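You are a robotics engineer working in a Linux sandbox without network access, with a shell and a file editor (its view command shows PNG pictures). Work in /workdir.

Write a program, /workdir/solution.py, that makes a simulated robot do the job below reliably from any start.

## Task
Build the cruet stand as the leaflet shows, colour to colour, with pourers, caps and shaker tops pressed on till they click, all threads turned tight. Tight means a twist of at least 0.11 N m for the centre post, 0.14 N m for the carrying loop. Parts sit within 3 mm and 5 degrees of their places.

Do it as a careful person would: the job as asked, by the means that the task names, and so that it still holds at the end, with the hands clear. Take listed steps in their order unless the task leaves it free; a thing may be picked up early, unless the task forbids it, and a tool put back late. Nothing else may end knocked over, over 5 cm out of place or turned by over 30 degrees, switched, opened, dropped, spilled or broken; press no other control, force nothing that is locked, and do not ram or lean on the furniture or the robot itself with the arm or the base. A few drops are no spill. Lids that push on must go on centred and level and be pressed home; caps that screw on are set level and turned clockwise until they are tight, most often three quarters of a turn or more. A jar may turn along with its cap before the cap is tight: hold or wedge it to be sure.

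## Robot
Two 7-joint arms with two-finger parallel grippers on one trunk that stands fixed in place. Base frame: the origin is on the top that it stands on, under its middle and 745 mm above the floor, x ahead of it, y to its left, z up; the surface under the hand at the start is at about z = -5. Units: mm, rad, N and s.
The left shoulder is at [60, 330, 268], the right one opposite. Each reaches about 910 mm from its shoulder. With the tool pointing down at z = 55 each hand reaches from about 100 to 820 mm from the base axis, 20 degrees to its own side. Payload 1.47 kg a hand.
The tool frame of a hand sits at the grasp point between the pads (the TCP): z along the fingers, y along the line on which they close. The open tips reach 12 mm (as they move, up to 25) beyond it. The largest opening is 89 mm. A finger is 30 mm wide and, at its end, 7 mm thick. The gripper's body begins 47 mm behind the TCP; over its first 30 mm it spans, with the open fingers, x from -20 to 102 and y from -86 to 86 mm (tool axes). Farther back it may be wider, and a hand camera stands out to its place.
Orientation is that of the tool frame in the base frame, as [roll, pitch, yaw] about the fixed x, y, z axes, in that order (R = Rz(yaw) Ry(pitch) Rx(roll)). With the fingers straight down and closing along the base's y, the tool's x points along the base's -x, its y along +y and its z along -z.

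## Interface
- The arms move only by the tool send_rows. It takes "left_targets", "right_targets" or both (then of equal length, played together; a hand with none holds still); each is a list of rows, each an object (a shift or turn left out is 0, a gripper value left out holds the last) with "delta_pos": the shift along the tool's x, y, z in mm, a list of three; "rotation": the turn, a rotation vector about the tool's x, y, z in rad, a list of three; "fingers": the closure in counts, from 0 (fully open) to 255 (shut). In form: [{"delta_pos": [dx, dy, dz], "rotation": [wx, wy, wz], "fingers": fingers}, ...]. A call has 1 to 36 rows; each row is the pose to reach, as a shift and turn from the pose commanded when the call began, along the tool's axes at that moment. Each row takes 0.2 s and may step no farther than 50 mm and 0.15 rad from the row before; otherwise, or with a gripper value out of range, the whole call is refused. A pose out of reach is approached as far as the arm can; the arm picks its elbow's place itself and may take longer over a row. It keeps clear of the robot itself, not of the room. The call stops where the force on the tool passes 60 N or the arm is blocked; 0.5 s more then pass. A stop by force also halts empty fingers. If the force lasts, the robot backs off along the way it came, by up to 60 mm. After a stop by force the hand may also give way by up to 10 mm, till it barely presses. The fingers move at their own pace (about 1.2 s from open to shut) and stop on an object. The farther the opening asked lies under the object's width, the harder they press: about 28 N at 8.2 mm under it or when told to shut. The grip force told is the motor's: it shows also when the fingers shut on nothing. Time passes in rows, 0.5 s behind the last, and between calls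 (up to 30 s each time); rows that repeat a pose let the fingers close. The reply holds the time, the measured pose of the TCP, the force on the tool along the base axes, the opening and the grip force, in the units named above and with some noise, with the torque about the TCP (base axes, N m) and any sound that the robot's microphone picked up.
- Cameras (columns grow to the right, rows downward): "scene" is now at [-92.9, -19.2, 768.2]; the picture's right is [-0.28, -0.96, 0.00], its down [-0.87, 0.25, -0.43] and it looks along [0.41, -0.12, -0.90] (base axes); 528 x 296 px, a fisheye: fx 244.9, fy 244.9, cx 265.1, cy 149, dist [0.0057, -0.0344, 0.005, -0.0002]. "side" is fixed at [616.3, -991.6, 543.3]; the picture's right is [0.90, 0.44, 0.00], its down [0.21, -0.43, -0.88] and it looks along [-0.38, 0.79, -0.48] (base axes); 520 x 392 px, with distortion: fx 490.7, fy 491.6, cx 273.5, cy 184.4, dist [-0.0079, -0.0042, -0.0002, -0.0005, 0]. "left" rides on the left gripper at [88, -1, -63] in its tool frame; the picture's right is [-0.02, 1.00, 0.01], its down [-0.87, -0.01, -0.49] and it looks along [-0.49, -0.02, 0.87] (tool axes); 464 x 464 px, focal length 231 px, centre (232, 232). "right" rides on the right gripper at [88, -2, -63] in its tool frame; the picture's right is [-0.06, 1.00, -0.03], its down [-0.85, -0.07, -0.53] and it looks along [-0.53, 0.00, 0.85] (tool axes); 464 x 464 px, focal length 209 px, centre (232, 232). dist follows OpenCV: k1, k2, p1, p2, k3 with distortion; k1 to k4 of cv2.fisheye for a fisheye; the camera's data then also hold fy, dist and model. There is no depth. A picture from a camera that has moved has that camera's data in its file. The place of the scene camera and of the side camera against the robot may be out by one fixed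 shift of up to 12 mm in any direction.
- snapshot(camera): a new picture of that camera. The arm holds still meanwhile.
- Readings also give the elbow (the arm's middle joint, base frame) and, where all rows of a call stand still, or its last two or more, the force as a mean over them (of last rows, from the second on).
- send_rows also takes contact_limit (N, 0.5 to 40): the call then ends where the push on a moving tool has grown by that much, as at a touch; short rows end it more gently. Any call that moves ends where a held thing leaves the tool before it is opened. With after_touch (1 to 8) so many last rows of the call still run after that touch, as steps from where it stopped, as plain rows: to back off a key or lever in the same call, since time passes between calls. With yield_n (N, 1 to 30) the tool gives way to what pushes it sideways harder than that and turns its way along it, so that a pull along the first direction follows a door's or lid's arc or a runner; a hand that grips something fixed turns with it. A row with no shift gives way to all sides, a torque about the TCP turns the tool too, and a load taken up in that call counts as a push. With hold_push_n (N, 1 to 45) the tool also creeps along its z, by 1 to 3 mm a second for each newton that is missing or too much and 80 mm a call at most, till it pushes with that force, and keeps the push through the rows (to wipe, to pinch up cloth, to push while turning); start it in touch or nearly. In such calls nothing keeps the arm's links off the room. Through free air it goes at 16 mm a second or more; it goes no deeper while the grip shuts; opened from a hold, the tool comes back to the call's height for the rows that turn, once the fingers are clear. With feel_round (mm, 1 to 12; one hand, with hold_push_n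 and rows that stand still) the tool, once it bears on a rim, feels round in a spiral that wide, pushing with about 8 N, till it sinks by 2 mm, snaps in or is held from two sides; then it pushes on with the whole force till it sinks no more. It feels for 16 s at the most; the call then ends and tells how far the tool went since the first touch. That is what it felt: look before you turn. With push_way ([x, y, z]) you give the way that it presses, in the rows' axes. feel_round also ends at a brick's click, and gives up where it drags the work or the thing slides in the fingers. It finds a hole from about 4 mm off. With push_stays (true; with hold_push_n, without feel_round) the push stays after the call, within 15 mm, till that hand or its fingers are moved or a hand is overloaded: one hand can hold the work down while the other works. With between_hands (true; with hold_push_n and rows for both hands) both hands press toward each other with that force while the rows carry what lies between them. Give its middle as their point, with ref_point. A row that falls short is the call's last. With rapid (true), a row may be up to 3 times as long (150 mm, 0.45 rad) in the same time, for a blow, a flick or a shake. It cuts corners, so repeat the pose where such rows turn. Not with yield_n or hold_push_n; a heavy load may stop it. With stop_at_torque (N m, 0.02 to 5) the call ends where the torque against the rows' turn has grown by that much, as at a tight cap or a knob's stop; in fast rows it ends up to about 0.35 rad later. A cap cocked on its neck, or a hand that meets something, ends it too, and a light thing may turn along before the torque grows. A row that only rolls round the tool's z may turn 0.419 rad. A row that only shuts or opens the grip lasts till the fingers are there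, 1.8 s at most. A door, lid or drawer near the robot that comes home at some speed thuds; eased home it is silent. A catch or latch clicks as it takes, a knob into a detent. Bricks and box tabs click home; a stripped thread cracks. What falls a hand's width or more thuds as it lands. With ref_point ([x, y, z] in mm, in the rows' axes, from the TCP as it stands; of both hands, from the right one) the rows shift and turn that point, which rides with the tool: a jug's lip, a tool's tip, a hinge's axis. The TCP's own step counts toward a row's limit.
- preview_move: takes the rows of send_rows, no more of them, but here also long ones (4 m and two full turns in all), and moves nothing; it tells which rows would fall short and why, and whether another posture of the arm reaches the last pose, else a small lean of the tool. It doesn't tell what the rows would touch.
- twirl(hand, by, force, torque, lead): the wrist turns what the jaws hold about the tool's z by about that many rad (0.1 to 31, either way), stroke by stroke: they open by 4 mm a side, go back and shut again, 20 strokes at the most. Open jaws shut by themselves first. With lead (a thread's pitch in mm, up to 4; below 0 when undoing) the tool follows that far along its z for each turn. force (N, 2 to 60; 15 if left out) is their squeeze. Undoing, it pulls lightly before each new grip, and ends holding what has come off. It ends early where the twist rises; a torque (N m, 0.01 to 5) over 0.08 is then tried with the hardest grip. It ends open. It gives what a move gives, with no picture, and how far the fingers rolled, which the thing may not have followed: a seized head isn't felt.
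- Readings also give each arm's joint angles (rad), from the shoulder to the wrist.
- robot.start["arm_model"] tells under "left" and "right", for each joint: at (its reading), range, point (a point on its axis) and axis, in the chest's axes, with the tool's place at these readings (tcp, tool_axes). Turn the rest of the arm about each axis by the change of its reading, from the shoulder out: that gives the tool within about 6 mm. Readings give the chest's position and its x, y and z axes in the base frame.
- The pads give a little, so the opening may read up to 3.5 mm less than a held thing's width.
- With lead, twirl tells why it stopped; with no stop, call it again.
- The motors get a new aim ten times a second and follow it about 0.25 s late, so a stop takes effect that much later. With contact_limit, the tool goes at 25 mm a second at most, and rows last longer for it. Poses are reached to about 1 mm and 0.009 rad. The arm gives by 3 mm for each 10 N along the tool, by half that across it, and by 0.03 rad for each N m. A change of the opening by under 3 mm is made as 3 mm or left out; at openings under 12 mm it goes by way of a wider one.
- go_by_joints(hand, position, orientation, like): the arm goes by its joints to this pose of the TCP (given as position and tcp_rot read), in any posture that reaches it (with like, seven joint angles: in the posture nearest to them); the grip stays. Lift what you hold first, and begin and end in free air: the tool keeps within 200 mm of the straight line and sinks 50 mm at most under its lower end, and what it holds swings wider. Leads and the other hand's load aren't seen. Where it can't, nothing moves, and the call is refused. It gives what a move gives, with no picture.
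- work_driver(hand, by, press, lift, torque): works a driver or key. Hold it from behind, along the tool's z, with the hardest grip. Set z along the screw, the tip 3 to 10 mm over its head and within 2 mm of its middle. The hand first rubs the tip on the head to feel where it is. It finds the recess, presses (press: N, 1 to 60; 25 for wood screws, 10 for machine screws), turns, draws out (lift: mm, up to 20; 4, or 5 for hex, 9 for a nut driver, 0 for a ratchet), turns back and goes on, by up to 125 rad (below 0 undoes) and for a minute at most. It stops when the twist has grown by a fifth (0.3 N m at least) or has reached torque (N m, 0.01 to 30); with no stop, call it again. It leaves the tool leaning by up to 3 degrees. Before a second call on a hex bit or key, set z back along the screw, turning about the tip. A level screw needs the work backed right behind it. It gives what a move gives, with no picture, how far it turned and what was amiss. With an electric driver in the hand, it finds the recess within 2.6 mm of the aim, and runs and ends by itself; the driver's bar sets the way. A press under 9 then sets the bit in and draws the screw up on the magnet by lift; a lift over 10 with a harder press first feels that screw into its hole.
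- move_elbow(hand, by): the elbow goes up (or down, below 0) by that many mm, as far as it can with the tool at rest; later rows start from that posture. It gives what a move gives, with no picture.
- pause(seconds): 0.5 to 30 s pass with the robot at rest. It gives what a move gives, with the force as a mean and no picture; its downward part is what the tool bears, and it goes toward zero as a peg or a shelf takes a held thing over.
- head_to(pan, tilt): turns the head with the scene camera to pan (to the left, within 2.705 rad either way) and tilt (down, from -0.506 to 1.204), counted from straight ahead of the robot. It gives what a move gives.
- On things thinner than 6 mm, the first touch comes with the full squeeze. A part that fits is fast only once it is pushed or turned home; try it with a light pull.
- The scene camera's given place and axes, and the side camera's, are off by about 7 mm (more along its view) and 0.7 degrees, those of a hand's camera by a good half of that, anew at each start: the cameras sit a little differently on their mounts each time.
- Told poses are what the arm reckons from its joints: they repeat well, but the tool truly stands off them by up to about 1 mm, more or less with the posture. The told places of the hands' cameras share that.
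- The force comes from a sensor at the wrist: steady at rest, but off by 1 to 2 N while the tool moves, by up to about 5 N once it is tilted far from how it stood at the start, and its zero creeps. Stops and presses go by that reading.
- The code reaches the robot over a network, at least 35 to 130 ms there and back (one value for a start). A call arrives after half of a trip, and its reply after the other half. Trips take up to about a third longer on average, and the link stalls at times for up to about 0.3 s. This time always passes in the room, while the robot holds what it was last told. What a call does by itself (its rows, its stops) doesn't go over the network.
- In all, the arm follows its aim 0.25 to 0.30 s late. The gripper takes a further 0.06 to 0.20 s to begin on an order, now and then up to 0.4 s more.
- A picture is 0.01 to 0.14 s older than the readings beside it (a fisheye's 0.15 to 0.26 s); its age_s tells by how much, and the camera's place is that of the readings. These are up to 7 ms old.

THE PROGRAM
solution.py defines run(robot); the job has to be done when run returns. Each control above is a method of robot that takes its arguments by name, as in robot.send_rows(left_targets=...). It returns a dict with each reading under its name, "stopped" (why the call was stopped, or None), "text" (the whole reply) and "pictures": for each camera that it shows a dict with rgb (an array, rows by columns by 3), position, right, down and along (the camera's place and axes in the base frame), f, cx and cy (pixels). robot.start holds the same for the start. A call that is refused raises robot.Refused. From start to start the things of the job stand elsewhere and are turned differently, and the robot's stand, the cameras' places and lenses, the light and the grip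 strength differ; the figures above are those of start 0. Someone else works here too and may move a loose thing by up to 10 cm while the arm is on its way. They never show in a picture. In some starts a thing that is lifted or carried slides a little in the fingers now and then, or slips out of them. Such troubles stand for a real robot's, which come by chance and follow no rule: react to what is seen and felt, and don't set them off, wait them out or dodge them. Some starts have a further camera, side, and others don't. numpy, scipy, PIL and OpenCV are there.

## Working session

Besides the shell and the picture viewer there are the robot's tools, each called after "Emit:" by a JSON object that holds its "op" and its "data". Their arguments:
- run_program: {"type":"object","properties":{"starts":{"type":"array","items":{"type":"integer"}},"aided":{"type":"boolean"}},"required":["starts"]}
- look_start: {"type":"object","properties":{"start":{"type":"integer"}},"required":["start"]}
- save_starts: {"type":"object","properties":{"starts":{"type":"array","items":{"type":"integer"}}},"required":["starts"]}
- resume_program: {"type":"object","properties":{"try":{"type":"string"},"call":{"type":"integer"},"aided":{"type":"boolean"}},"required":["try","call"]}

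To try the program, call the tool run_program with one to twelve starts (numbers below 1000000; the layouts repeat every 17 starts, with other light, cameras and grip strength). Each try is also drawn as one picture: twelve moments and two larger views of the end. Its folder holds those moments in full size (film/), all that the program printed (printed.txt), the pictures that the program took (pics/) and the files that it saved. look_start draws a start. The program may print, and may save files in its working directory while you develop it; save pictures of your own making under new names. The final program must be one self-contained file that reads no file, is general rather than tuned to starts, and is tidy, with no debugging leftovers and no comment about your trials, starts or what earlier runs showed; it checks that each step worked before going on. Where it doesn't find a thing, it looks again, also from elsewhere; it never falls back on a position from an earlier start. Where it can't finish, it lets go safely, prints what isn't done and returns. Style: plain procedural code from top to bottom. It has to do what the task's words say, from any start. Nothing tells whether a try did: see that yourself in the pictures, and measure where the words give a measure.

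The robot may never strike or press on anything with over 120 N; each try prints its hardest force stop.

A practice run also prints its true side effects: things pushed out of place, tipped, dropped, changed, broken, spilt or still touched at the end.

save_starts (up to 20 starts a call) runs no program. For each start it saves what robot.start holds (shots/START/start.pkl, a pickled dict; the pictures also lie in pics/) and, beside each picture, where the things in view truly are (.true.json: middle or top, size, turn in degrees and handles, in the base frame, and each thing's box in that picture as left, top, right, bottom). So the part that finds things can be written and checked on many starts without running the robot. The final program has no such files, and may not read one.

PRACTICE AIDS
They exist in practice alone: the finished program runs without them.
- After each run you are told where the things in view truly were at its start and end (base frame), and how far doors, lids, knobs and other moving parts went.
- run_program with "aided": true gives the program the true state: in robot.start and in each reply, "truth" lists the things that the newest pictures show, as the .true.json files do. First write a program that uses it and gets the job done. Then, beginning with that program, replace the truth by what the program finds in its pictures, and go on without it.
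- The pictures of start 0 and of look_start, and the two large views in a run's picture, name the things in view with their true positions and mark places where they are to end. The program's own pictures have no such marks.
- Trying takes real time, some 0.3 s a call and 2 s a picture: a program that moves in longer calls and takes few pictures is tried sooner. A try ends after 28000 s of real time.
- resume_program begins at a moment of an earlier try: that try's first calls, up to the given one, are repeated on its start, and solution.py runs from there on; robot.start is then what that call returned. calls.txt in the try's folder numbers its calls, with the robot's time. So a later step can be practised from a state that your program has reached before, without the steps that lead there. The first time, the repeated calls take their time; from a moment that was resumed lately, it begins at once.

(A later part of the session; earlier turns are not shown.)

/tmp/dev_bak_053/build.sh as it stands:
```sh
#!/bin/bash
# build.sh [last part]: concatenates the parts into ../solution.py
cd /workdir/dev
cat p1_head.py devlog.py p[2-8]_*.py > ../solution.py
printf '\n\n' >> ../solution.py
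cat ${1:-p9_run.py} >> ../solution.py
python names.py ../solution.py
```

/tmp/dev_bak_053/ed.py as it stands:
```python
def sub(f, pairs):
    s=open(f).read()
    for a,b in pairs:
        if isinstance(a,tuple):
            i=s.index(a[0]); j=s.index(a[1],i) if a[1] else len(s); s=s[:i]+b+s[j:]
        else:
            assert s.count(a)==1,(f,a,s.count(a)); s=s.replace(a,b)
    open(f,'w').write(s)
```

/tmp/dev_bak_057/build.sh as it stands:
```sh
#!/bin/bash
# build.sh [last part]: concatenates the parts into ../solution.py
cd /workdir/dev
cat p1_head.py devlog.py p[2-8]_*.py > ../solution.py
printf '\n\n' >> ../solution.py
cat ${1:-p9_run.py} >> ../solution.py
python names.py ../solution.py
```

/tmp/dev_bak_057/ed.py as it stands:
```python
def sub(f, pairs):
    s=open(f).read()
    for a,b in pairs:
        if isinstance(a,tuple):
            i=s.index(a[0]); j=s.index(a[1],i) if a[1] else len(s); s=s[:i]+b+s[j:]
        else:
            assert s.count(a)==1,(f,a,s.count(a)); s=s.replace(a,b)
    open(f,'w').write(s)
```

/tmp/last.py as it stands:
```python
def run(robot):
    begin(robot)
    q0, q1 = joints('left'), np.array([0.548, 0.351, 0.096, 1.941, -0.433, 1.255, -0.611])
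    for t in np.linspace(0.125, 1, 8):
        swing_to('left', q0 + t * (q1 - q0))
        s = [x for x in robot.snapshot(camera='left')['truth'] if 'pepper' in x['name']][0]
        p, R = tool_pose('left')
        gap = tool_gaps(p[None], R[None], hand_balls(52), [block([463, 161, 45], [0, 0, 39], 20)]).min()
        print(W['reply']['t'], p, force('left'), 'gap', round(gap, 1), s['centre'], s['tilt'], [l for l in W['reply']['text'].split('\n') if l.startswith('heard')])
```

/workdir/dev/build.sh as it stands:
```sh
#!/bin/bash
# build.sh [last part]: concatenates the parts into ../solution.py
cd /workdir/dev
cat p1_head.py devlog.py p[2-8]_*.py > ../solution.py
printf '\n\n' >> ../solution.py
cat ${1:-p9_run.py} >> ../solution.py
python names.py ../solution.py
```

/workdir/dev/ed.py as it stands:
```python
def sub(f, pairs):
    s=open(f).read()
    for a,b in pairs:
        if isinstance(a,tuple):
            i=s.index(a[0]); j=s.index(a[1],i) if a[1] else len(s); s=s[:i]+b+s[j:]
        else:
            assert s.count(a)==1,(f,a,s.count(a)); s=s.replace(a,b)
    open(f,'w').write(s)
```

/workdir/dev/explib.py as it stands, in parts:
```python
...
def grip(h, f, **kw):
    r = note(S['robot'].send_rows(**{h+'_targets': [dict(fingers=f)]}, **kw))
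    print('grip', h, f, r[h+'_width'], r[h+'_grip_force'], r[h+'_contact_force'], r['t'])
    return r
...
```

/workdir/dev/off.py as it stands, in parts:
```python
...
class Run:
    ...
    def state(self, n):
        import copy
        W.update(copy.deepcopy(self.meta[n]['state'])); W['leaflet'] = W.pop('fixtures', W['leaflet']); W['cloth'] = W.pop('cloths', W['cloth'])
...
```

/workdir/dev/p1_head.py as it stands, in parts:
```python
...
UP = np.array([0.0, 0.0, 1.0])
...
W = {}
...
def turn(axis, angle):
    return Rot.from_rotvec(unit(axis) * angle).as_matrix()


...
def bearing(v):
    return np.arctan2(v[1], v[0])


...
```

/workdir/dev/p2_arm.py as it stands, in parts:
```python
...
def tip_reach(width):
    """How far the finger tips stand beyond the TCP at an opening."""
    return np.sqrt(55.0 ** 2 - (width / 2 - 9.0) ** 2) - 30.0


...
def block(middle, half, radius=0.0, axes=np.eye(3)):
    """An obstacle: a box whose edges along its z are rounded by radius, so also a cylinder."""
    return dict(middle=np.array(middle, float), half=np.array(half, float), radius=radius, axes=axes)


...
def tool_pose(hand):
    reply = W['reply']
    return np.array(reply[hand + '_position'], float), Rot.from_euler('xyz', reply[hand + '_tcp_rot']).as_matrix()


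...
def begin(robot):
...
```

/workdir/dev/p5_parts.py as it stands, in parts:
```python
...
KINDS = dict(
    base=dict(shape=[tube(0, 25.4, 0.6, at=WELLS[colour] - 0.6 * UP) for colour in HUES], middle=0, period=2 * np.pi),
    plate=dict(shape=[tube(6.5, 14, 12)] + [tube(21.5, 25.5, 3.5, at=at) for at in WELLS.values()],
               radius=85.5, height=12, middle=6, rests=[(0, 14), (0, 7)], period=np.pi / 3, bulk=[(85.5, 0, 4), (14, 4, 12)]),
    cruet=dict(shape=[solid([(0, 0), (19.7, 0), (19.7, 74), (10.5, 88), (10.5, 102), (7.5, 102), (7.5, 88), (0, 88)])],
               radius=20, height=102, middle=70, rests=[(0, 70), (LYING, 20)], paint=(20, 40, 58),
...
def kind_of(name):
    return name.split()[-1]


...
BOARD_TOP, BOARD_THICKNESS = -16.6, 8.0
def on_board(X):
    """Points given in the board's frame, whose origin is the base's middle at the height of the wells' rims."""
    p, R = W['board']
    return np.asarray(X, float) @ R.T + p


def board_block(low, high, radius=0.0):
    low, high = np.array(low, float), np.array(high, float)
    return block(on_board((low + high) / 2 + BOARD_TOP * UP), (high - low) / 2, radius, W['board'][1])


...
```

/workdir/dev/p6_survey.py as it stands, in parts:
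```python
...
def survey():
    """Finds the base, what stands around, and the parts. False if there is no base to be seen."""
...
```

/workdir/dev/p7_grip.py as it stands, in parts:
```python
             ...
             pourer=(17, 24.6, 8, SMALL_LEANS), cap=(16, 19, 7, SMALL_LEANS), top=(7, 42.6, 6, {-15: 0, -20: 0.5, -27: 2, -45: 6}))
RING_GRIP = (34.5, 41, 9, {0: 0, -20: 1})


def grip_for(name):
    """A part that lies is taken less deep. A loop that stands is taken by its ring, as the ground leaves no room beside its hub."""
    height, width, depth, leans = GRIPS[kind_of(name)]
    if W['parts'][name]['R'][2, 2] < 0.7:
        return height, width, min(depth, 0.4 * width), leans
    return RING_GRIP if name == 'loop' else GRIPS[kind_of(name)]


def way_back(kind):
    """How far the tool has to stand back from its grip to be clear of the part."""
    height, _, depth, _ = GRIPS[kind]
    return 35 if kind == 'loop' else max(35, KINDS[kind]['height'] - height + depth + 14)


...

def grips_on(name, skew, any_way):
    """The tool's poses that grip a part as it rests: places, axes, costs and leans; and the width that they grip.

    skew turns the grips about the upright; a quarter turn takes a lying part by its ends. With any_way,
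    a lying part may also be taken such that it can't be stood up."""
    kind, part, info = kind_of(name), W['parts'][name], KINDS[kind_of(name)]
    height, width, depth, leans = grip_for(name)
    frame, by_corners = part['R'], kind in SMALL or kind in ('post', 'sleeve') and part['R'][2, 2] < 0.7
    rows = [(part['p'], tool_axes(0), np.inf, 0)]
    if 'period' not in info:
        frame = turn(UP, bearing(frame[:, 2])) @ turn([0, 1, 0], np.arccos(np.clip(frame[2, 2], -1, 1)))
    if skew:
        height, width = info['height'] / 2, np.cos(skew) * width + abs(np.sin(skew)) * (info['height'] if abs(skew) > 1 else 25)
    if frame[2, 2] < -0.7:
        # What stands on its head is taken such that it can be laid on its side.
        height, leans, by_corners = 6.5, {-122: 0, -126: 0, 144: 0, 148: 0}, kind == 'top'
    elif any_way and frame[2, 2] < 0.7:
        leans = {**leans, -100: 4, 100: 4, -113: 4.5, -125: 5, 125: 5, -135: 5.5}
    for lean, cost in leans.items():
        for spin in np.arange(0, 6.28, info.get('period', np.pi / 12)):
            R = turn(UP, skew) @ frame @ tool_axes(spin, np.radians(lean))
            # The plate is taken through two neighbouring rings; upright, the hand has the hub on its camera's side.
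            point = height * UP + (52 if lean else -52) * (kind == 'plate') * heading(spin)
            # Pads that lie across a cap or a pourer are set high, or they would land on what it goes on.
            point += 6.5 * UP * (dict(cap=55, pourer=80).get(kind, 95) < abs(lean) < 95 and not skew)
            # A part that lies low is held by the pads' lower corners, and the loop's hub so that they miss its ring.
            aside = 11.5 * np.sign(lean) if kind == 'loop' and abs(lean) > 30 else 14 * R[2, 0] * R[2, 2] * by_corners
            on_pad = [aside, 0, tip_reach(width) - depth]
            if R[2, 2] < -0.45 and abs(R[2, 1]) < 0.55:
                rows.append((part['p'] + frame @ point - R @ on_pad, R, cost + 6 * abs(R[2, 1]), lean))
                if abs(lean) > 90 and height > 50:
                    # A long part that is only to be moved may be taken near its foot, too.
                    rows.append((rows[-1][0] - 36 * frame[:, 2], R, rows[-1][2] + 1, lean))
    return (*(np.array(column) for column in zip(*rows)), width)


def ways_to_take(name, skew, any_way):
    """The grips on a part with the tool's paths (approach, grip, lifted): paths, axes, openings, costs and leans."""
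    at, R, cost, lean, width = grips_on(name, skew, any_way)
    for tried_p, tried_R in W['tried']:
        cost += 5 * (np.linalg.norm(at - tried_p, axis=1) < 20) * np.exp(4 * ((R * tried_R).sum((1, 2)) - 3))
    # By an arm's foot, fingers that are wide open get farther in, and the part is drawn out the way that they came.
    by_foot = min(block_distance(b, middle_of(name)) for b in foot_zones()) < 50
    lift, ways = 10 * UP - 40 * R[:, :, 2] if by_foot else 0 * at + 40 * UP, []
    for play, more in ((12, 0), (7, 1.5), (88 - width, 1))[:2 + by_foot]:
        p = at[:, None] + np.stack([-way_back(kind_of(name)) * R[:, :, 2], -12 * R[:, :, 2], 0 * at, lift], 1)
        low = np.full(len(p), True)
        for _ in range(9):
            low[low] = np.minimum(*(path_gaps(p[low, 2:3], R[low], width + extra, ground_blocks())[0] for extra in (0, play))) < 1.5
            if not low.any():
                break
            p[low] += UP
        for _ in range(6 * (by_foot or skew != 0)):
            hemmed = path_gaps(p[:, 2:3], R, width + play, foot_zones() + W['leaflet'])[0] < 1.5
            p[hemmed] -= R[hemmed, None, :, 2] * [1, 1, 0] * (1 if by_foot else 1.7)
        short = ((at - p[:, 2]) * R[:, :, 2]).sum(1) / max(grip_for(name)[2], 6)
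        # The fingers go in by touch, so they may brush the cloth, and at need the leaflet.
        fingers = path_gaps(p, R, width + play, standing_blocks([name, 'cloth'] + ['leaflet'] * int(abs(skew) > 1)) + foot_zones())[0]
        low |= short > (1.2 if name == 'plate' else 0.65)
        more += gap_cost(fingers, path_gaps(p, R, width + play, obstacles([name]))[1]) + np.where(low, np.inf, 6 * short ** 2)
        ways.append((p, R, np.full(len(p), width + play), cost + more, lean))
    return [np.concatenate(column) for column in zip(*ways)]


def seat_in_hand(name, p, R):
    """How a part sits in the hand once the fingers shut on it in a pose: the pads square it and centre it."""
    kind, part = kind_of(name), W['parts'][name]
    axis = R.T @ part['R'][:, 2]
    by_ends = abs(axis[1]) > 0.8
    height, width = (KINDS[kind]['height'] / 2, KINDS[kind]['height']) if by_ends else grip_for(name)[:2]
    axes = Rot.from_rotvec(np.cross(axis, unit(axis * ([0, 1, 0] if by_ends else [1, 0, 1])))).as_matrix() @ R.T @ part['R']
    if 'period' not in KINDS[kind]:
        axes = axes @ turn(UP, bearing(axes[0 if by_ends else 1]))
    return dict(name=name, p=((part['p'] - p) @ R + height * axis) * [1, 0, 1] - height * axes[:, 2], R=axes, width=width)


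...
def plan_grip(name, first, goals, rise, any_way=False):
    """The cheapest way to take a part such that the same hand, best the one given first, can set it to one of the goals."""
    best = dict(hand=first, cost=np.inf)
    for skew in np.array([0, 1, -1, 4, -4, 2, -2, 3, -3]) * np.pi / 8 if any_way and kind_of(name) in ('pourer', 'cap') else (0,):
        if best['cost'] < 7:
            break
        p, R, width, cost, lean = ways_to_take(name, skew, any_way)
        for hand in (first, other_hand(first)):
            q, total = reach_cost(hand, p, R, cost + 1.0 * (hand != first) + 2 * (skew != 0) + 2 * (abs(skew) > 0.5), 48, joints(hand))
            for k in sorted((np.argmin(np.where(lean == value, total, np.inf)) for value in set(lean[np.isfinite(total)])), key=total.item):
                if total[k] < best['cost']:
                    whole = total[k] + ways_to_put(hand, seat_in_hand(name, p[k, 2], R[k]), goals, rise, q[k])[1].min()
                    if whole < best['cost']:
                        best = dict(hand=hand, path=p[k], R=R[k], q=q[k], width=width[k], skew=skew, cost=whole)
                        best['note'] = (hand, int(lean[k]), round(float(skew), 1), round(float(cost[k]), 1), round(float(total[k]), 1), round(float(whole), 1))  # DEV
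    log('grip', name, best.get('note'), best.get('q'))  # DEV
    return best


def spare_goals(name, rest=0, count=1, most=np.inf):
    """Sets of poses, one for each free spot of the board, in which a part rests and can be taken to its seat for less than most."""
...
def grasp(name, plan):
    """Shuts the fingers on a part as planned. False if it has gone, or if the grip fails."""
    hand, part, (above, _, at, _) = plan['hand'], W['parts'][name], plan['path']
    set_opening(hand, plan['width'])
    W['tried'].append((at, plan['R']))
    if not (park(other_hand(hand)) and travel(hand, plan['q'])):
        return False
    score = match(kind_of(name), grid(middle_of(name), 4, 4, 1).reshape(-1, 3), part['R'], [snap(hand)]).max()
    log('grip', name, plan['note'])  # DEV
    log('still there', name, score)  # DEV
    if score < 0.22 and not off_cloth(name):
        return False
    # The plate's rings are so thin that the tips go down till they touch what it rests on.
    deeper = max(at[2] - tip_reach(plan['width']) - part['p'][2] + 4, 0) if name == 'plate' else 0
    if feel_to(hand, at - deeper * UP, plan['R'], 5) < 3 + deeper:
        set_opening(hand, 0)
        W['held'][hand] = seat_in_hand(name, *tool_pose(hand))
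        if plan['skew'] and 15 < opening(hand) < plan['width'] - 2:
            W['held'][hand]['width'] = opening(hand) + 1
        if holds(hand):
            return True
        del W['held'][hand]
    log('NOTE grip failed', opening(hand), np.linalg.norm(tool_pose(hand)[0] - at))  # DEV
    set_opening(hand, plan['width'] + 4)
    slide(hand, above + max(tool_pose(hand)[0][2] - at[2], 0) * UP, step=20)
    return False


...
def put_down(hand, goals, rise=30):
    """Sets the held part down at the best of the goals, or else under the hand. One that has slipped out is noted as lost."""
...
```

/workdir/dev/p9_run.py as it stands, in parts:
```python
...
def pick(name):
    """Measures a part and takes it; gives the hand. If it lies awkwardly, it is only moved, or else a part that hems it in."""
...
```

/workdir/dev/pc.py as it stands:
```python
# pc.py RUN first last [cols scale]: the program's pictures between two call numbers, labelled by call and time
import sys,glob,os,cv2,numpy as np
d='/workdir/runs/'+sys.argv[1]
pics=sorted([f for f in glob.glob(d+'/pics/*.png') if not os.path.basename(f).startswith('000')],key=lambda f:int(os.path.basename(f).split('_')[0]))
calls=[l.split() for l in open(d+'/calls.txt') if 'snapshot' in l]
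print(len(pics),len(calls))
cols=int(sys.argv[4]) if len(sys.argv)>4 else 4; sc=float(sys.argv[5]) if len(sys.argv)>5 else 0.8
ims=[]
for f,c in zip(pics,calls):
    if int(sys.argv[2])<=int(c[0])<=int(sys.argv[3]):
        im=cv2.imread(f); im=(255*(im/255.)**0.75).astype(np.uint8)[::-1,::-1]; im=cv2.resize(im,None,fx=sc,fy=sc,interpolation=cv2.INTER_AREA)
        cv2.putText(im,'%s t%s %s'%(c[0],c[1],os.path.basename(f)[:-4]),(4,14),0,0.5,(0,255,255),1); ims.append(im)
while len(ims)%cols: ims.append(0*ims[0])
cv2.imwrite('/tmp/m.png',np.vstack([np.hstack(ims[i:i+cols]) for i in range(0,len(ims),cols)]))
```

View /tmp/m.png

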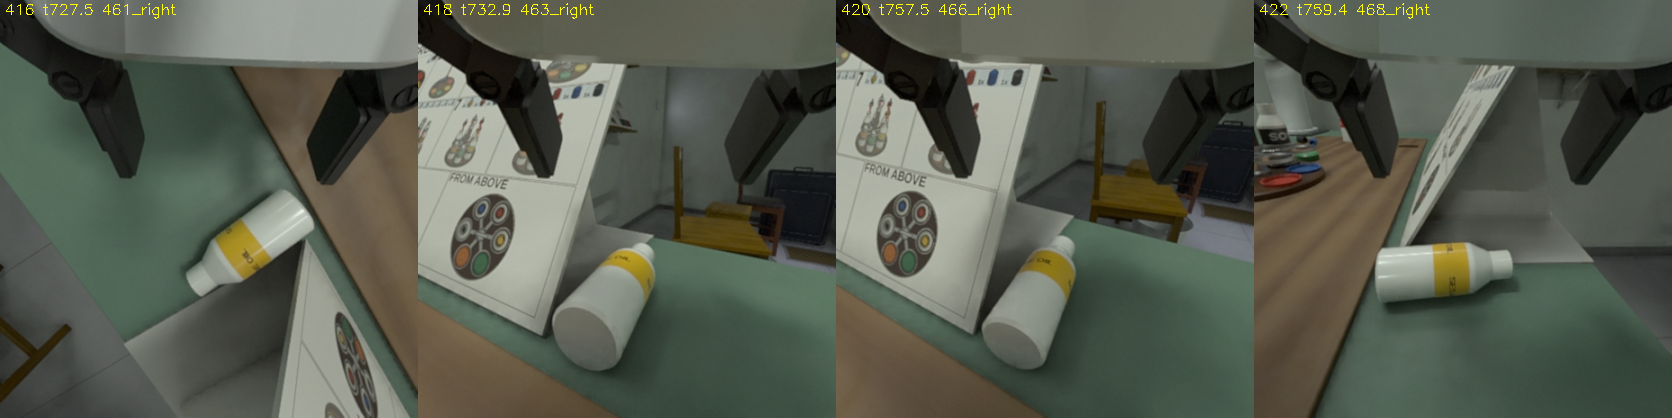

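```bash
cd /workdir/dev; cat > t7.py <<'EOF'
# lying bottles beside the leaflet: is there a grip to move them?
from off import *
def log(*a): pass
import off; off.log=log
r=Run('049_start146'); r.state(82)
name='yellow cruet'
y=8
slope, foot = turn([0, 1, 0], -np.radians(60)), np.array([250, 0, BOARD_TOP - BOARD_THICKNESS])
W['leaflet'] = [block(on_board(slope @ [155, y, -10] + foot), [155, 214, 13], 0, W['board'][1] @ slope), board_block([256, y - 214, -8], [450, y + 214, 0]), board_block([380, y - 135, -8], [450, y + 135, 200])]
W['cloth']=[]
print('418 in board frame',(np.array([655,-400,15])-W['board'][0])@W['board'][1],'401',(np.array([664,-431,15])-W['board'][0])@W['board'][1], np.degrees(bearing(W['board'][1][:,0])))
spares=[spare_goals(name,rest,1)[0] for rest in (0,1)]
for yaw in map(float,sys.argv[1].split(',')):
  for x in map(float,sys.argv[2].split(',')):
    out=[]
    for d in (22,28,36,46):
        R=W['board'][1]@turn(UP,np.radians(yaw))@turn([0,1,0],np.pi/2)
        W['parts'][name]=dict(p=on_board([x,y-210-d-40*abs(np.sin(np.radians(yaw))),BOARD_TOP-8+20])-51*R[:,2],R=R)
        b=min((plan_grip(name,'right',s,30,True) for s in spares),key=lambda b:b['cost'])
        out.append(str(b.get('note')))
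    print(yaw,x,*out,flush=True)
EOF
time python t7.py 6,-15,180,90 289,305,340
```

```text
418 in board frame [ 300.17 -226.94   -5.77] 401 [ 306.98 -258.49   -5.77] 4.012707954008135
6.0 289.0 None None ('right', 100, 0.0, 8.8, 9.6, 16.0) ('right', 85, 0.0, 11.6, 13.0, 14.6)
6.0 305.0 None None ('right', 100, 0.0, 11.2, 12.0, 17.2) ('right', 100, 0.0, 7.8, 8.6, 14.9)
6.0 340.0 None None None ('right', 100, 0.0, 12.2, 13.1, 18.3)
-15.0 289.0 None None ('right', 85, 0.0, 11.3, 12.2, 13.8) ('right', 85, 0.0, 9.7, 10.7, 12.3)
-15.0 305.0 None None ('right', 85, 0.0, 11.3, 12.3, 13.9) ('right', 85, 0.0, 9.7, 10.7, 12.3)
-15.0 340.0 None None ('right', 85, 0.0, 11.3, 12.5, 14.0) ('right', 85, 0.0, 9.7, 11.0, 12.5)
180.0 289.0 None None None ('right', -45, 0.0, 4.3, 5.8, 7.0)
180.0 305.0 None None None ('right', -45, 0.0, 6.5, 8.1, 9.2)
180.0 340.0 None None None None
90.0 289.0 ('right', 100, 0.0, 5.8, 6.8, 11.8) ('right', 100, 0.0, 5.8, 6.8, 11.8) ('right', 100, 0.0, 5.8, 6.8, 11.8) ('right', 85, 0.0, 8.7, 9.8, 11.9)
90.0 305.0 ('right', 100, 0.0, 7.3, 8.2, 13.2) ('right', 100, 0.0, 7.3, 8.2, 13.2) ('right', 100, 0.0, 7.3, 8.2, 13.2) ('right', 100, 0.0, 6.8, 7.8, 14.6)
90.0 340.0 None None None None
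real	0m36.793s
user	0m33.308s
sys	0m3.389s
```

```bash
cd /workdir/dev; python - <<'EOF'
from ed import sub
sub('p7_grip.py', [
('''def way_back(kind):''', '''def spots_on(name, any_way):
    """Where a part may be gripped: a skew of the grip about the upright, and the height, the width and the depth there.

    With any_way, a part that is hemmed in may also be taken askew, by its ends (a skew of a quarter turn) or by its neck."""
    kind, (height, width, depth, _) = kind_of(name), grip_for(name)
    length, lies = KINDS[kind]['height'], abs(W['parts'][name]['R'][2, 2]) < 0.7
    skews = [1, -1, 4, -4, 2, -2, 3, -3] if kind in ('pourer', 'cap') else [4, -4] if kind == 'shaker' and lies else []
    others = [(skew, length / 2, np.cos(skew) * width + abs(np.sin(skew)) * (length if abs(skew) > 1 else 25), depth)
              for skew in np.pi / 8 * np.array(skews)]
    return [(0, height, width, depth)] + ([NECK] if kind == 'cruet' and lies else others) * any_way


def way_back(kind):'''),
("RING_GRIP = (34.5, 41, 9, {0: 0, -20: 1})\n", "RING_GRIP = (34.5, 41, 9, {0: 0, -20: 1})\nNECK = (0, 95.5, 21, 6)\n"),
('''def grips_on(name, skew, any_way):
    """The tool's poses that grip a part as it rests: places, axes, costs and leans; and the width that they grip.

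    skew turns the grips about the upright; a quarter turn takes a lying part by its ends. With any_way,
    a lying part may also be taken such that it can't be stood up."""
    kind, part, info = kind_of(name), W['parts'][name], KINDS[kind_of(name)]
    height, width, depth, leans = grip_for(name)
''', '''def grips_on(name, spot, any_way):
    """The tool's poses that grip a part at a spot as it rests: places, axes, costs and leans.

    With any_way, a lying part may also be taken such that it can't be stood up."""
    kind, part, info = kind_of(name), W['parts'][name], KINDS[kind_of(name)]
    (skew, height, width, depth), leans = spot, grip_for(name)[3]
'''),
('''    if skew:
        height, width = info['height'] / 2, np.cos(skew) * width + abs(np.sin(skew)) * (info['height'] if abs(skew) > 1 else 25)
''', ''),
('''            # A part that lies low is held by the pads' lower corners, and the loop's hub so that they miss its ring.
            aside = 11.5 * np.sign(lean) if kind == 'loop' and abs(lean) > 30 else 14 * R[2, 0] * R[2, 2] * by_corners
            on_pad = [aside, 0, tip_reach(width) - depth]
            if R[2, 2] < -0.45 and abs(R[2, 1]) < 0.55:
''', '''            # A part that lies low is held by the pads' lower corners. They have to miss the loop's ring and a cruet's shoulder.
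            aside = 11.5 * np.sign(lean) if kind == 'loop' and abs(lean) > 30 else 14 * R[2, 0] * R[2, 2] * by_corners
            on_pad = [-10 * np.sign(lean) if spot == NECK else aside, 0, tip_reach(width) - depth]
            if R[2, 2] < -0.45 and abs(R[2, 1]) < (0.75 if spot == NECK else 0.55):
'''),
("                if abs(lean) > 90 and height > 50:", "                if abs(lean) > 90 and height > 50 and spot != NECK:"),
("    return (*(np.array(column) for column in zip(*rows)), width)", "    return [np.array(column) for column in zip(*rows)]"),
('''def ways_to_take(name, skew, any_way):''', '''def ways_to_take(name, spot, any_way):'''),
("    at, R, cost, lean, width = grips_on(name, skew, any_way)\n", "    (at, R, cost, lean), (skew, _, width, depth) = grips_on(name, spot, any_way), spot\n"),
("    for play, more in ((12, 0), (7, 1.5), (88 - width, 1))[:2 + by_foot]:", "    for play, more in ((min(12, 88 - width), 0), (7, 1.5), (88 - width, 1))[:2 + by_foot]:"),
("/ max(grip_for(name)[2], 6)", "/ max(depth, 6)"),
('''def seat_in_hand(name, p, R):
    """How a part sits in the hand once the fingers shut on it in a pose: the pads square it and centre it."""''',
'''def seat_in_hand(name, spot, p, R):
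    """How a part sits in the hand once the fingers shut on a spot of it in a pose: the pads square it and centre it."""'''),
("    height, width = (KINDS[kind]['height'] / 2, KINDS[kind]['height']) if by_ends else grip_for(name)[:2]\n",
 "    length = KINDS[kind]['height']\n    height, width = (length / 2, length) if by_ends else NECK[1:3] if spot == NECK else grip_for(name)[:2]\n"),
('''    for skew in np.array([0, 1, -1, 4, -4, 2, -2, 3, -3]) * np.pi / 8 if any_way and kind_of(name) in ('pourer', 'cap') else (0,):
        if best['cost'] < 7:
            break
        p, R, width, cost, lean = ways_to_take(name, skew, any_way)
''', '''    for spot in spots_on(name, any_way):
        if best['cost'] < 7:
            break
        p, R, width, cost, lean = ways_to_take(name, spot, any_way)
        cost += 2 * (spot[0] != 0) + 2 * (abs(spot[0]) > 0.5) + 6 * (spot == NECK)
'''),
("cost + 1.0 * (hand != first) + 2 * (skew != 0) + 2 * (abs(skew) > 0.5), 48", "cost + 1.0 * (hand != first), 48"),
("seat_in_hand(name, p[k, 2], R[k])", "seat_in_hand(name, spot, p[k, 2], R[k])"),
("width=width[k], skew=skew, cost=whole)", "width=width[k], spot=spot, cost=whole)"),
("round(float(skew), 1), round(float(cost[k]), 1)", "'neck' if spot == NECK else round(float(spot[0]), 1), round(float(cost[k]), 1)"),
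("seat_in_hand(name, *tool_pose(hand))", "seat_in_hand(name, plan['spot'], *tool_pose(hand))"),
("if plan['skew'] and 15", "if plan['spot'][0] and 15"),
])
EOF
grep -n "skew\|seat_in_hand" p[78]*.py | cut -c1-170; time python t7.py 6,-15,180,90 289,305,340
```

```text
p7_grip.py:27:    """Where a part may be gripped: a skew of the grip about the upright, and the height, the width and the depth there.
p7_grip.py:29:    With any_way, a part that is hemmed in may also be taken askew, by its ends (a skew of a quarter turn) or by its neck."""
p7_grip.py:32:    skews = [1, -1, 4, -4, 2, -2, 3, -3] if kind in ('pourer', 'cap') else [4, -4] if kind == 'shaker' and lies else []
p7_grip.py:33:    others = [(skew, length / 2, np.cos(skew) * width + abs(np.sin(skew)) * (length if abs(skew) > 1 else 25), depth)
p7_grip.py:34:              for skew in np.pi / 8 * np.array(skews)]
p7_grip.py:68:    (skew, height, width, depth), leans = spot, grip_for(name)[3]
p7_grip.py:80:            R = turn(UP, skew) @ frame @ tool_axes(spin, np.radians(lean))
p7_grip.py:84:            point += 6.5 * UP * (dict(cap=55, pourer=80).get(kind, 95) < abs(lean) < 95 and not skew)
p7_grip.py:98:    (at, R, cost, lean), (skew, _, width, depth) = grips_on(name, spot, any_way), spot
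p7_grip.py:112:        for _ in range(6 * (by_foot or skew != 0)):
p7_grip.py:117:        fingers = path_gaps(p, R, width + play, standing_blocks([name, 'cloth'] + ['leaflet'] * int(abs(skew) > 1)) + foot_zones())[0]
p7_grip.py:124:def seat_in_hand(name, spot, p, R):
p7_grip.py:161:                    whole = total[k] + ways_to_put(hand, seat_in_hand(name, spot, p[k, 2], R[k]), goals, rise, q[k])[1].min()
p7_grip.py:329:        W['held'][hand] = seat_in_hand(name, plan['spot'], *tool_pose(hand))
418 in board frame [ 300.17 -226.94   -5.77] 401 [ 306.98 -258.49   -5.77] 4.012707954008135
6.0 289.0 ('right', 100, 'neck', 16.7, 18.1, 19.9) ('right', 100, 'neck', 15.6, 17.0, 18.8) ('right', 100, 0.0, 8.8, 9.6, 16.0) ('right', 85, 0.0, 11.6, 13.0, 14.6)
6.0 305.0 ('right', 100, 'neck', 16.5, 18.0, 19.8) ('right', 100, 'neck', 15.6, 17.2, 19.0) ('right', 100, 0.0, 11.2, 12.0, 17.2) ('right', 100, 0.0, 7.8, 8.6, 14.9)
6.0 340.0 ('right', 100, 'neck', 16.7, 17.9, 19.7) ('right', 100, 'neck', 16.7, 17.9, 19.7) ('right', 100, 'neck', 15.0, 16.3, 18.1) ('right', 100, 'neck', 13.7, 15.1, 16.8)
-15.0 289.0 ('right', 100, 'neck', 15.1, 16.1, 17.8) ('right', 100, 'neck', 13.9, 14.9, 16.6) ('right', 85, 0.0, 11.3, 12.2, 13.8) ('right', 85, 0.0, 9.7, 10.7, 12.3)
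-15.0 305.0 ('right', 85, 'neck', 14.9, 16.1, 17.5) ('right', 100, 'neck', 13.9, 14.9, 16.7) ('right', 85, 0.0, 11.3, 12.3, 13.9) ('right', 85, 0.0, 9.7, 10.7, 12.3)
-15.0 340.0 ('right', 100, 'neck', 13.0, 14.1, 15.8) ('right', 100, 'neck', 13.0, 14.1, 15.8) ('right', 85, 0.0, 11.3, 12.5, 14.0) ('right', 85, 0.0, 9.7, 11.0, 12.5)
180.0 289.0 ('right', 75, 'neck', 10.6, 12.5, 13.2) ('right', 75, 'neck', 10.6, 12.5, 13.2) ('right', 75, 'neck', 10.6, 12.5, 13.2) ('right', -45, 0.0, 4.3, 5.8, 7.0)
180.0 305.0 ('right', -100, 'neck', 18.0, 19.5, 20.5) ('right', -45, 'neck', 10.4, 12.9, 14.3) ('right', -45, 'neck', 7.7, 10.1, 11.5) ('right', -45, 0.0, 6.5, 8.1, 9.2)
180.0 340.0 None ('right', 85, 'neck', 17.8, 19.7, 20.6) ('right', -60, 'neck', 14.9, 15.8, 16.6) ('right', -45, 'neck', 10.0, 12.2, 13.5)
90.0 289.0 ('right', 100, 0.0, 5.8, 6.8, 11.8) ('right', 100, 0.0, 5.8, 6.8, 11.8) ('right', 100, 0.0, 5.8, 6.8, 11.8) ('right', 85, 0.0, 8.7, 9.8, 11.9)
90.0 305.0 ('right', 100, 0.0, 7.3, 8.2, 13.2) ('right', 100, 0.0, 7.3, 8.2, 13.2) ('right', 100, 0.0, 7.3, 8.2, 13.2) ('right', -100, 'neck', 11.6, 12.8, 13.8)
90.0 340.0 None ('right', -113, 'neck', 17.7, 18.9, 22.8) ('right', -100, 'neck', 15.9, 17.2, 18.5) ('right', -113, 'neck', 10.7, 12.2, 15.2)
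real	1m4.310s
user	0m58.350s
sys	0m5.730s
```

```bash
cd /workdir/dev; (sed '/^def run(/,$d' p9_run.py; cat <<'EOF'
def run(robot):
    begin(robot)
    survey()
    for _ in range(3):
        log('==', 'yellow cruet', _)
        hand = pick('yellow cruet')
        if hand:
            put_down(hand, [])
            break
EOF
) > /tmp/last.py; ./build.sh /tmp/last.py
```

```text
unused: ['build', '_copy']
```

Emit:
{"op": "resume_program", "data": {"try": "059_start418", "call": 1, "aided": false}}

```text
start 418: the program ran to its end; ended at 199 s after 103 calls; force stops 0; side effects: none; picture: runs/063_start418/film.png
truly, at the start (base frame, mm): ring plate middle [449.0, 75.0, 17.0], turned 111.0 degrees; wooden sleeve middle [508.0, -188.0, 48.0], turned -56.0 degrees; soy cruet middle [380.0, -565.0, 54.0], turned -11.0 degrees; vinegar cruet middle [564.0, -589.0, 54.0], turned 141.0 degrees; chilli cruet middle [321.0, 174.0, 54.0], turned -93.0 degrees; sesame cruet middle [655.0, -400.0, 15.0], turned -80.0 degrees; pepper shaker middle [461.0, -378.0, 42.0], turned 100.0 degrees; spice shaker middle [439.0, 239.0, 42.0], turned 138.0 degrees; centre post middle [384.0, -31.0, 74.0], turned 97.0 degrees; carrying loop middle [348.0, -375.0, 12.0], turned 39.0 degrees; black pourer middle [216.0, 5.0, 15.0], turned 156.0 degrees; black spout cap middle [208.0, 124.0, 12.0], turned -179.0 degrees; blue pourer middle [241.0, -453.0, 15.0], turned 81.0 degrees; blue spout cap middle [260.0, 93.0, 12.0], turned 129.0 degrees; red pourer middle [242.0, -605.0, 15.0], turned -35.0 degrees; red spout cap middle [312.0, -561.0, 12.0], turned 162.0 degrees
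truly, at the end (base frame, mm): ring plate middle [449.0, 75.0, 17.0], turned 111.0 degrees; wooden sleeve middle [508.0, -188.0, 48.0], turned -56.0 degrees; soy cruet middle [380.0, -565.0, 54.0], turned -11.0 degrees; vinegar cruet middle [564.0, -589.0, 54.0], turned 141.0 degrees; chilli cruet middle [321.0, 174.0, 54.0], turned -93.0 degrees; sesame cruet middle [512.0, -102.0, 23.0], turned 16.0 degrees; pepper shaker middle [461.0, -378.0, 42.0], turned 100.0 degrees; spice shaker middle [439.0, 239.0, 42.0], turned 138.0 degrees; centre post middle [384.0, -31.0, 74.0], turned 97.0 degrees; carrying loop middle [348.0, -375.0, 12.0], turned 39.0 degrees; black pourer middle [216.0, 5.0, 15.0], turned 156.0 degrees; black spout cap middle [208.0, 124.0, 12.0], turned -179.0 degrees; blue pourer middle [241.0, -453.0, 15.0], turned 81.0 degrees; blue spout cap middle [260.0, 93.0, 12.0], turned 129.0 degrees; red pourer middle [242.0, -605.0, 15.0], turned -35.0 degrees; red spout cap middle [312.0, -561.0, 12.0], turned 162.0 degrees
```

```bash
cd /workdir/dev; sed -n '/== yellow cruet 0/,$p' ../runs/063_start418/log.txt | grep -av "grip yellow cruet.*\]$\|None None" | cut -c1-210; python pc.py 063_start418 68 104 4 0.7
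```

```text
[121.8 149] == yellow cruet 0
[127.3 153]    . right [ 637.6 -474.1  212.9] e [ 0.51  1.81 -0.17] F [-0.4 -0.4  0.4] T [ 0.02 -0.06  0.  ] w 88.7 0.1
[129.2 154]    . right [ 665.9 -426.8  120. ] e [ 0.07 -0.68  0.71] F [-0.7  0.   0.6] T [-0.03 -0.08 -0.02] w 88.7 0.0
[129.2 155]    snap 28 right
[132.3 158]    . right [ 630.4 -410.9  379.3] e [ 0.35  0.23 -0.7 ] F [-0.3  0.1  0.7] T [-0.04  0.02  0.  ] w 88.7 0.0
[135.8 160]    . right [ 594.  -397.6   78.7] e [ 0.08 -0.1  -0.62] F [-0.4  0.2  0.7] T [-0.01  0.    0.  ] w 88.7 0.2
[135.8 161]    snap 29 right
[135.8 161] measured yellow cruet 0.0 0.66 0.0 [ 604.8  -409.07   14.88] [0.99 0.16 0.  ] [-8.5  -0.14 -0.01] [28, 29]
[144.6 174]    . right [ 594.3 -397.5   79. ] e [ 0.38 -0.   -0.32] F [-0.3  0.5  0.6] T [-0.04  0.01 -0.02] w 33.3 0.1
[145.9 175]    . right [ 561.8 -398.1  117. ] e [-0.05 -0.01 -0.  ] F [-0.6  0.1  0.6] T [-0.01 -0.02  0.01] w 33.3 0.0
[147.8 177]    . right [ 649.3 -423.7  380.1] e [-0.26  0.17  0.1 ] F [-0.9  0.2  0.3] T [-0.04 -0.06 -0.07] w 33.3 0.1
[149.8 178]    . right [ 704.4 -453.1   76.3] e [ 0.49  0.09 -0.57] F [-0.5  0.1  0.2] T [-0.03 -0.05 -0.04] w 33.3 0.0
[149.8 178]    snap 30 right
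[149.8 178] grip yellow cruet ('right', 100, 'neck', 16.5, 18.3, 18.9)
[149.8 178] still there yellow cruet 0.67
[153.0 181]    . right [ 707.9 -406.2   31.2] e [ 0.1   0.47 -0.44] F [-0.1  0.   0.8] T [-0.08 -0.03  0.  ] w 33.3 0.1
[154.4 182]    . right [ 708.  -406.2   31.3] e [ 0.2   0.47 -0.34] F [-0.1 -0.3  0.8] T [-0.04 -0.06 -0.01] w 22.1 28.2
[155.4 184]    . right [ 707.8 -407.2   70.7] e [ 0.   -0.53 -0.94] F [-0.2 -0.1 -1. ] T [ 0.01 -0.08 -0.01] w 22.1 27.9
[157.2 187]    . right [ 702.  -484.9  147.6] e [ 0.77 -0.47  0.09] F [-0.6 -0.7 -1. ] T [ 0.1  -0.14 -0.04] w 22.1 27.6
[159.0 190]    . right [ 708.1 -406.5  280.2] e [-0.06 -0.96 -0.97] F [-0.4  0.1 -0.7] T [-0.04 -0.1  -0.02] w 22.1 27.5
[160.9 194]    . right [502.5 -50.9 283.7] e [-0.5  -0.71 -1.09] F [-0.3 -0.2 -0.9] T [ 0.1  -0.04  0.  ] w 22.1 28.1
[163.0 197]    . right [502.9 -50.2  75.2] e [-0.1  -0.01  0.41] F [-0.3 -0.3 -0.5] T [ 0.1  -0.04  0.  ] w 22.1 27.5
[166.2 202]    . right [503.1 -49.6  45.2] e [0.1  0.59 1.41] F [-0.6  0.1  1. ] T [-0.02 -0.06  0.01] w 22.1 28.1 stopped in row 11 (right hand): the force on the tool changed by as much as was asked; the comm
[167.0 204]    . right [503.4 -50.4  44.9] e [ 0.4  -0.21  1.11] F [-1.   1.6  2.5] T [-0.01 -0.1   0.02] w 22.1 27.5
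[168.5 205]    . right [503.  -50.8  43.7] e [-0.   -0.61 -0.09] F [-0.6  0.   0.2] T [-0.01 -0.08  0.01] w 29.2 0.1
[169.3 205]    . right [502.9 -50.7  46.9] e [-0.1  -0.51  0.11] F [-0.2 -0.2  0.4] T [ 0.04 -0.04  0.  ] w 29.2 0.0
[171.5 207]    . right [521.7 -57.7 107.9] e [-0.38 -0.93 -0.67] F [-0.1 -0.1  0.5] T [ 0.02 -0.03  0.  ] w 29.2 0.1
[171.5 207]    snap 31 right
[171.5 207] left cruet 0.59 0.21
[171.5 207] == yellow cruet 1
[174.0 209]    . right [512.7 -92.6 134. ] e [ 0.56 -0.77  0.75] F [-0.9 -0.2  0.6] T [ 0.06 -0.12  0.04] w 29.2 0.1
[175.6 210]    . right [512.4 -92.3 134. ] e [ 0.26 -0.47  0.75] F [-0.8  0.1  0.3] T [-0.01 -0.11  0.03] w 88.7 0.1
[175.6 211]    snap 32 right
[179.1 213]    . right [517.3 -89.6 134. ] e [ 0.1  -0.7   0.91] F [-0.8  0.   0.3] T [ 0.   -0.12  0.  ] w 88.7 0.1
[179.1 214]    snap 33 right
[179.1 214] measured yellow cruet 0.0 0.67 0.0 [ 525.07 -151.04   22.75] [-0.27  0.96  0.  ] [-0.8  -0.56 -1.54] [32, 33]
[181.4 216]    . right [517.8 -88.8 134. ] e [0.6  0.1  0.91] F [-0.5  0.1  0.3] T [-0.02 -0.09  0.01] w 50.7 0.1
[182.9 217]    . right [511.3 -73.4 180.7] e [ 0.31 -0.48  0.7 ] F [-0.2 -0.2  0.3] T [ 0.04 -0.04  0.02] w 50.7 0.1
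[185.0 219]    . right [494.  -38.1  78.6] e [ 0.5  -0.34  0.92] F [-0.6  0.2  0.3] T [ 0.01 -0.06  0.08] w 50.7 0.0
[185.0 219]    snap 34 right
[185.0 219] grip yellow cruet ('right', -45, 0.0, 1.0, 2.2, 2.9)
[185.0 219] still there yellow cruet 0.75
[188.5 221]    . right [505.9 -82.2  32.3] e [ 0.08 -0.25  0.67] F [-0.9 -0.1  0.1] T [ 0.04 -0.09  0.11] w 50.7 0.1
[189.6 222]    . right [506.  -82.   32.5] e [ 0.18 -0.05  0.87] F [-0.5  0.2  0. ] T [ 0.01 -0.08  0.11] w 39.1 27.6
[191.4 224]    . right [506.  -82.3  72.1] e [ 0.18 -0.35  0.47] F [-0.7  0.1 -0.7] T [ 0.06 -0.06  0.1 ] w 39.1 27.4
[195.2 228]    . right [506.  -82.7  32.4] e [ 0.   -0.4  30.17] F [-1.3  0.1  0.7] T [ 0.02 -0.03  0.07] w 39.1 27.6 stopped in row 16 (right hand): the force on the tool changed by as much as was asked; the c
[196.2 230]    . right [506.  -82.6  32.4] e [ 0.   -0.3  30.17] F [-1.  -0.1  0.8] T [ 0.05 -0.04  0.08] w 39.1 27.6 stopped in row 2 (right hand): the force on the tool changed by as much as was asked; the co
[197.2 231]    . right [506.  -82.6  32.3] e [ 0.   0.  -0.1] F [-0.6  0.2  0.3] T [ 0.03 -0.06  0.08] w 47.6 0.2
[198.0 232]    . right [506.1 -82.4  35.3] e [ 0.1  0.2 -0.1] F [-0.8  0.1  0.1] T [ 0.02 -0.09  0.11] w 47.6 0.1
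[199.4 233]    . right [494.  -38.1  81.4] e [ 0.29  0.37 -0.12] F [-0.7  0.3  0.1] T [-0.01 -0.08  0.09] w 47.6 0.0
[199.4 233]    snap 35 right
[199.4 233] left cruet 0.74 0.13
35 35
```

View /tmp/m.png

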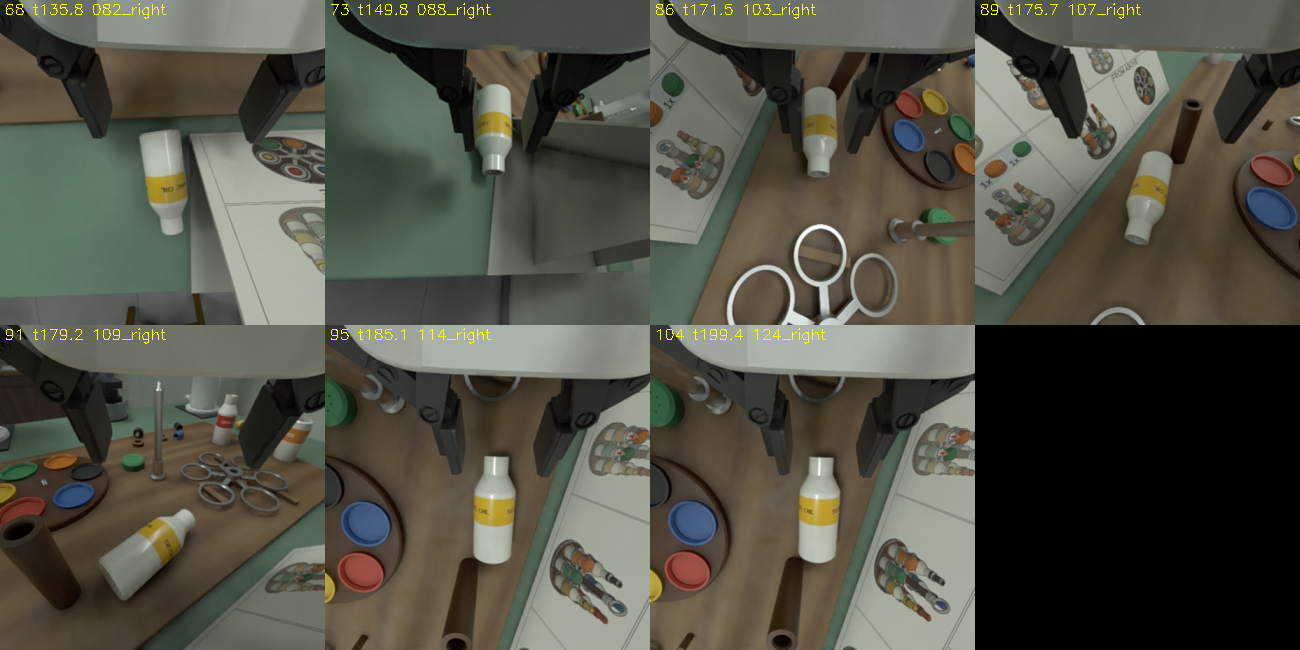

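```bash
cd /workdir/dev; sed -e "s/name='yellow cruet'/name='green shaker'; W['mounted'].remove(name)/; s/-51\*R/-39*R/" t7.py > t8.py; (timeout 280 python t8.py 6,180,90 280,305 > /tmp/t8.txt 2>&1 &) ; timeout 400 python t4.py 7 240 2>&1 | tail -12 | cut -c1-200; cat /tmp/t8.txt | cut -c1-200; ./build.sh
```

```text
Traceback (most recent call last):
  File "/workdir/dev/t4.py", line 12, in <module>
    import t3; t3.refix()
               ~~~~~~~~^^
  File "/workdir/dev/t3.py", line 6, in refix
    b=W['fixtures'][0]
      ~^^^^^^^^^^^^
KeyError: 'fixtures'
unused: ['_copy']
```

```bash
cd /workdir/dev; cat t4.py; sleep 45; cat /tmp/t8.txt | cut -c1-200
```

```text
# random displaced parts: is there a plan?
from off import *
import off, copy
off.log=lambda *a: None
got=[]
def fake(name,plan): got.append(plan['note']); return False
off.take=fake
rng=np.random.default_rng(int(sys.argv[1])); T=time.time(); n=bad=0
runs=sorted(glob.glob('/workdir/runs/02[57]_*'))
while time.time()-T<float(sys.argv[2]):
    r=Run(rng.choice(runs)); k=next(i for i in range(1,len(r.meta)) if len(r.meta[i]['state']['parts'])); r.state(k); W['unseen']=[]; W['mounted']=[]
    import t3; t3.refix()
    for h in HANDS: W['reply'][h+'_joint angles']=W['park'][h]
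    name=rng.choice(PARTS if len(sys.argv)<4 else [p for p in PARTS if kind_of(p) in sys.argv[3:]])
    if name not in W['parts']: continue
    for o in PARTS[:PARTS.index(name)]: W['parts'][o]=dict(p=seat_of(o),R=W['base'][1]); W['mounted'].append(o)
    info=KINDS[kind_of(name)]; m0=middle_of(name)
    tilt,h=info['rests'][0 if rng.random()<0.6 else rng.integers(len(info['rests']))]
    if name=='plate': h=7
    for _ in range(50):
        R=turn(UP,rng.uniform(0,6.28))@turn([0,1,0],tilt); m=ground(m0+rng.uniform(20,100)*heading(rng.uniform(0,6.28)))+h*UP
        W['parts'][name]=dict(p=m-info['middle']*R[:,2],R=R); B=part_balls(name)
        if gaps((B[:,:3]@R.T+W['parts'][name]['p'])[None],B[:,3],standing_blocks([name])+ground_blocks()[2:]).min()>5: break
    else: continue
    n+=1; plan=plan_to_seat(name,nearer_hand(m))
    if not np.isfinite(plan['cost']) and not move_aside(nearer_hand(m),name,np.inf):
        bad+=1; near=sorted((round(np.linalg.norm((middle_of(o)-m)[:2])),o) for o in W['parts'] if o!=name)[:2]
        print(r.s,name,round(tilt,1),'board',((m-W['board'][0])@W['board'][1]).round(),'axis',(R[:,2]@W['board'][1]).round(1),near,np.isfinite(ways_to_take(name,0,True)[3]).sum(),flush=True)
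print(n,bad)
418 in board frame [ 300.17 -226.94   -5.77] 401 [ 306.98 -258.49   -5.77] 4.012707954008135
6.0 280.0 None None None ('right', 100, 0.0, 7.7, 8.6, 9.6)
6.0 305.0 ('right', 75, -1.6, 14.2, 15.4, 18.0) ('right', 75, -1.6, 14.0, 15.2, 17.8) None ('right', 100, 0.0, 9.9, 10.8, 11.8)
180.0 280.0 None None None None
180.0 305.0 ('right', 75, 1.6, 13.2, 14.4, 15.0) None None None
90.0 280.0 ('right', -45, 1.6, 6.9, 9.2, 14.0) ('right', -45, 1.6, 6.8, 9.0, 13.6) ('right', -100, 0.0, 6.2, 7.5, 8.5) ('right', -100, 0.0, 5.0, 6.3, 7.4)
90.0 305.0 None None ('right', -100, 0.0, 6.8, 8.2, 9.2) ('right', -100, 0.0, 5.0, 6.4, 7.4)
```

```bash
cd /workdir/dev; sed -i -e "s#runs=sorted(glob.glob('/workdir/runs/02\[57\]_\*'))#runs=sorted(glob.glob('/workdir/runs/049_*')+glob.glob('/workdir/runs/057_start2[02]*'))#" -e "/import t3/d" -e "s/ways_to_take(name,0,True)/ways_to_take(name,spots_on(name,True)[0],True)/" t4.py; (timeout 520 python t4.py 8 420 > /tmp/t4b.txt 2>&1 &) ; timeout 520 python t4.py 7 420 2>&1 | tail -12 | cut -c1-200; sleep 20; cut -c1-200 /tmp/t4b.txt; ./build.sh
```

```text
153 yellow cap 1.6 board [-133. -150.  -15.] axis [0.9 0.3 0. ] [(145, 'green shaker'), (160, 'yellow cruet')] 0
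211 1
146 yellow cap 3.1 board [-136. -201.  -13.] axis [-0.  0. -1.] [(183, 'red cap'), (190, 'green shaker')] 0
207 1
unused: ['_copy']
```

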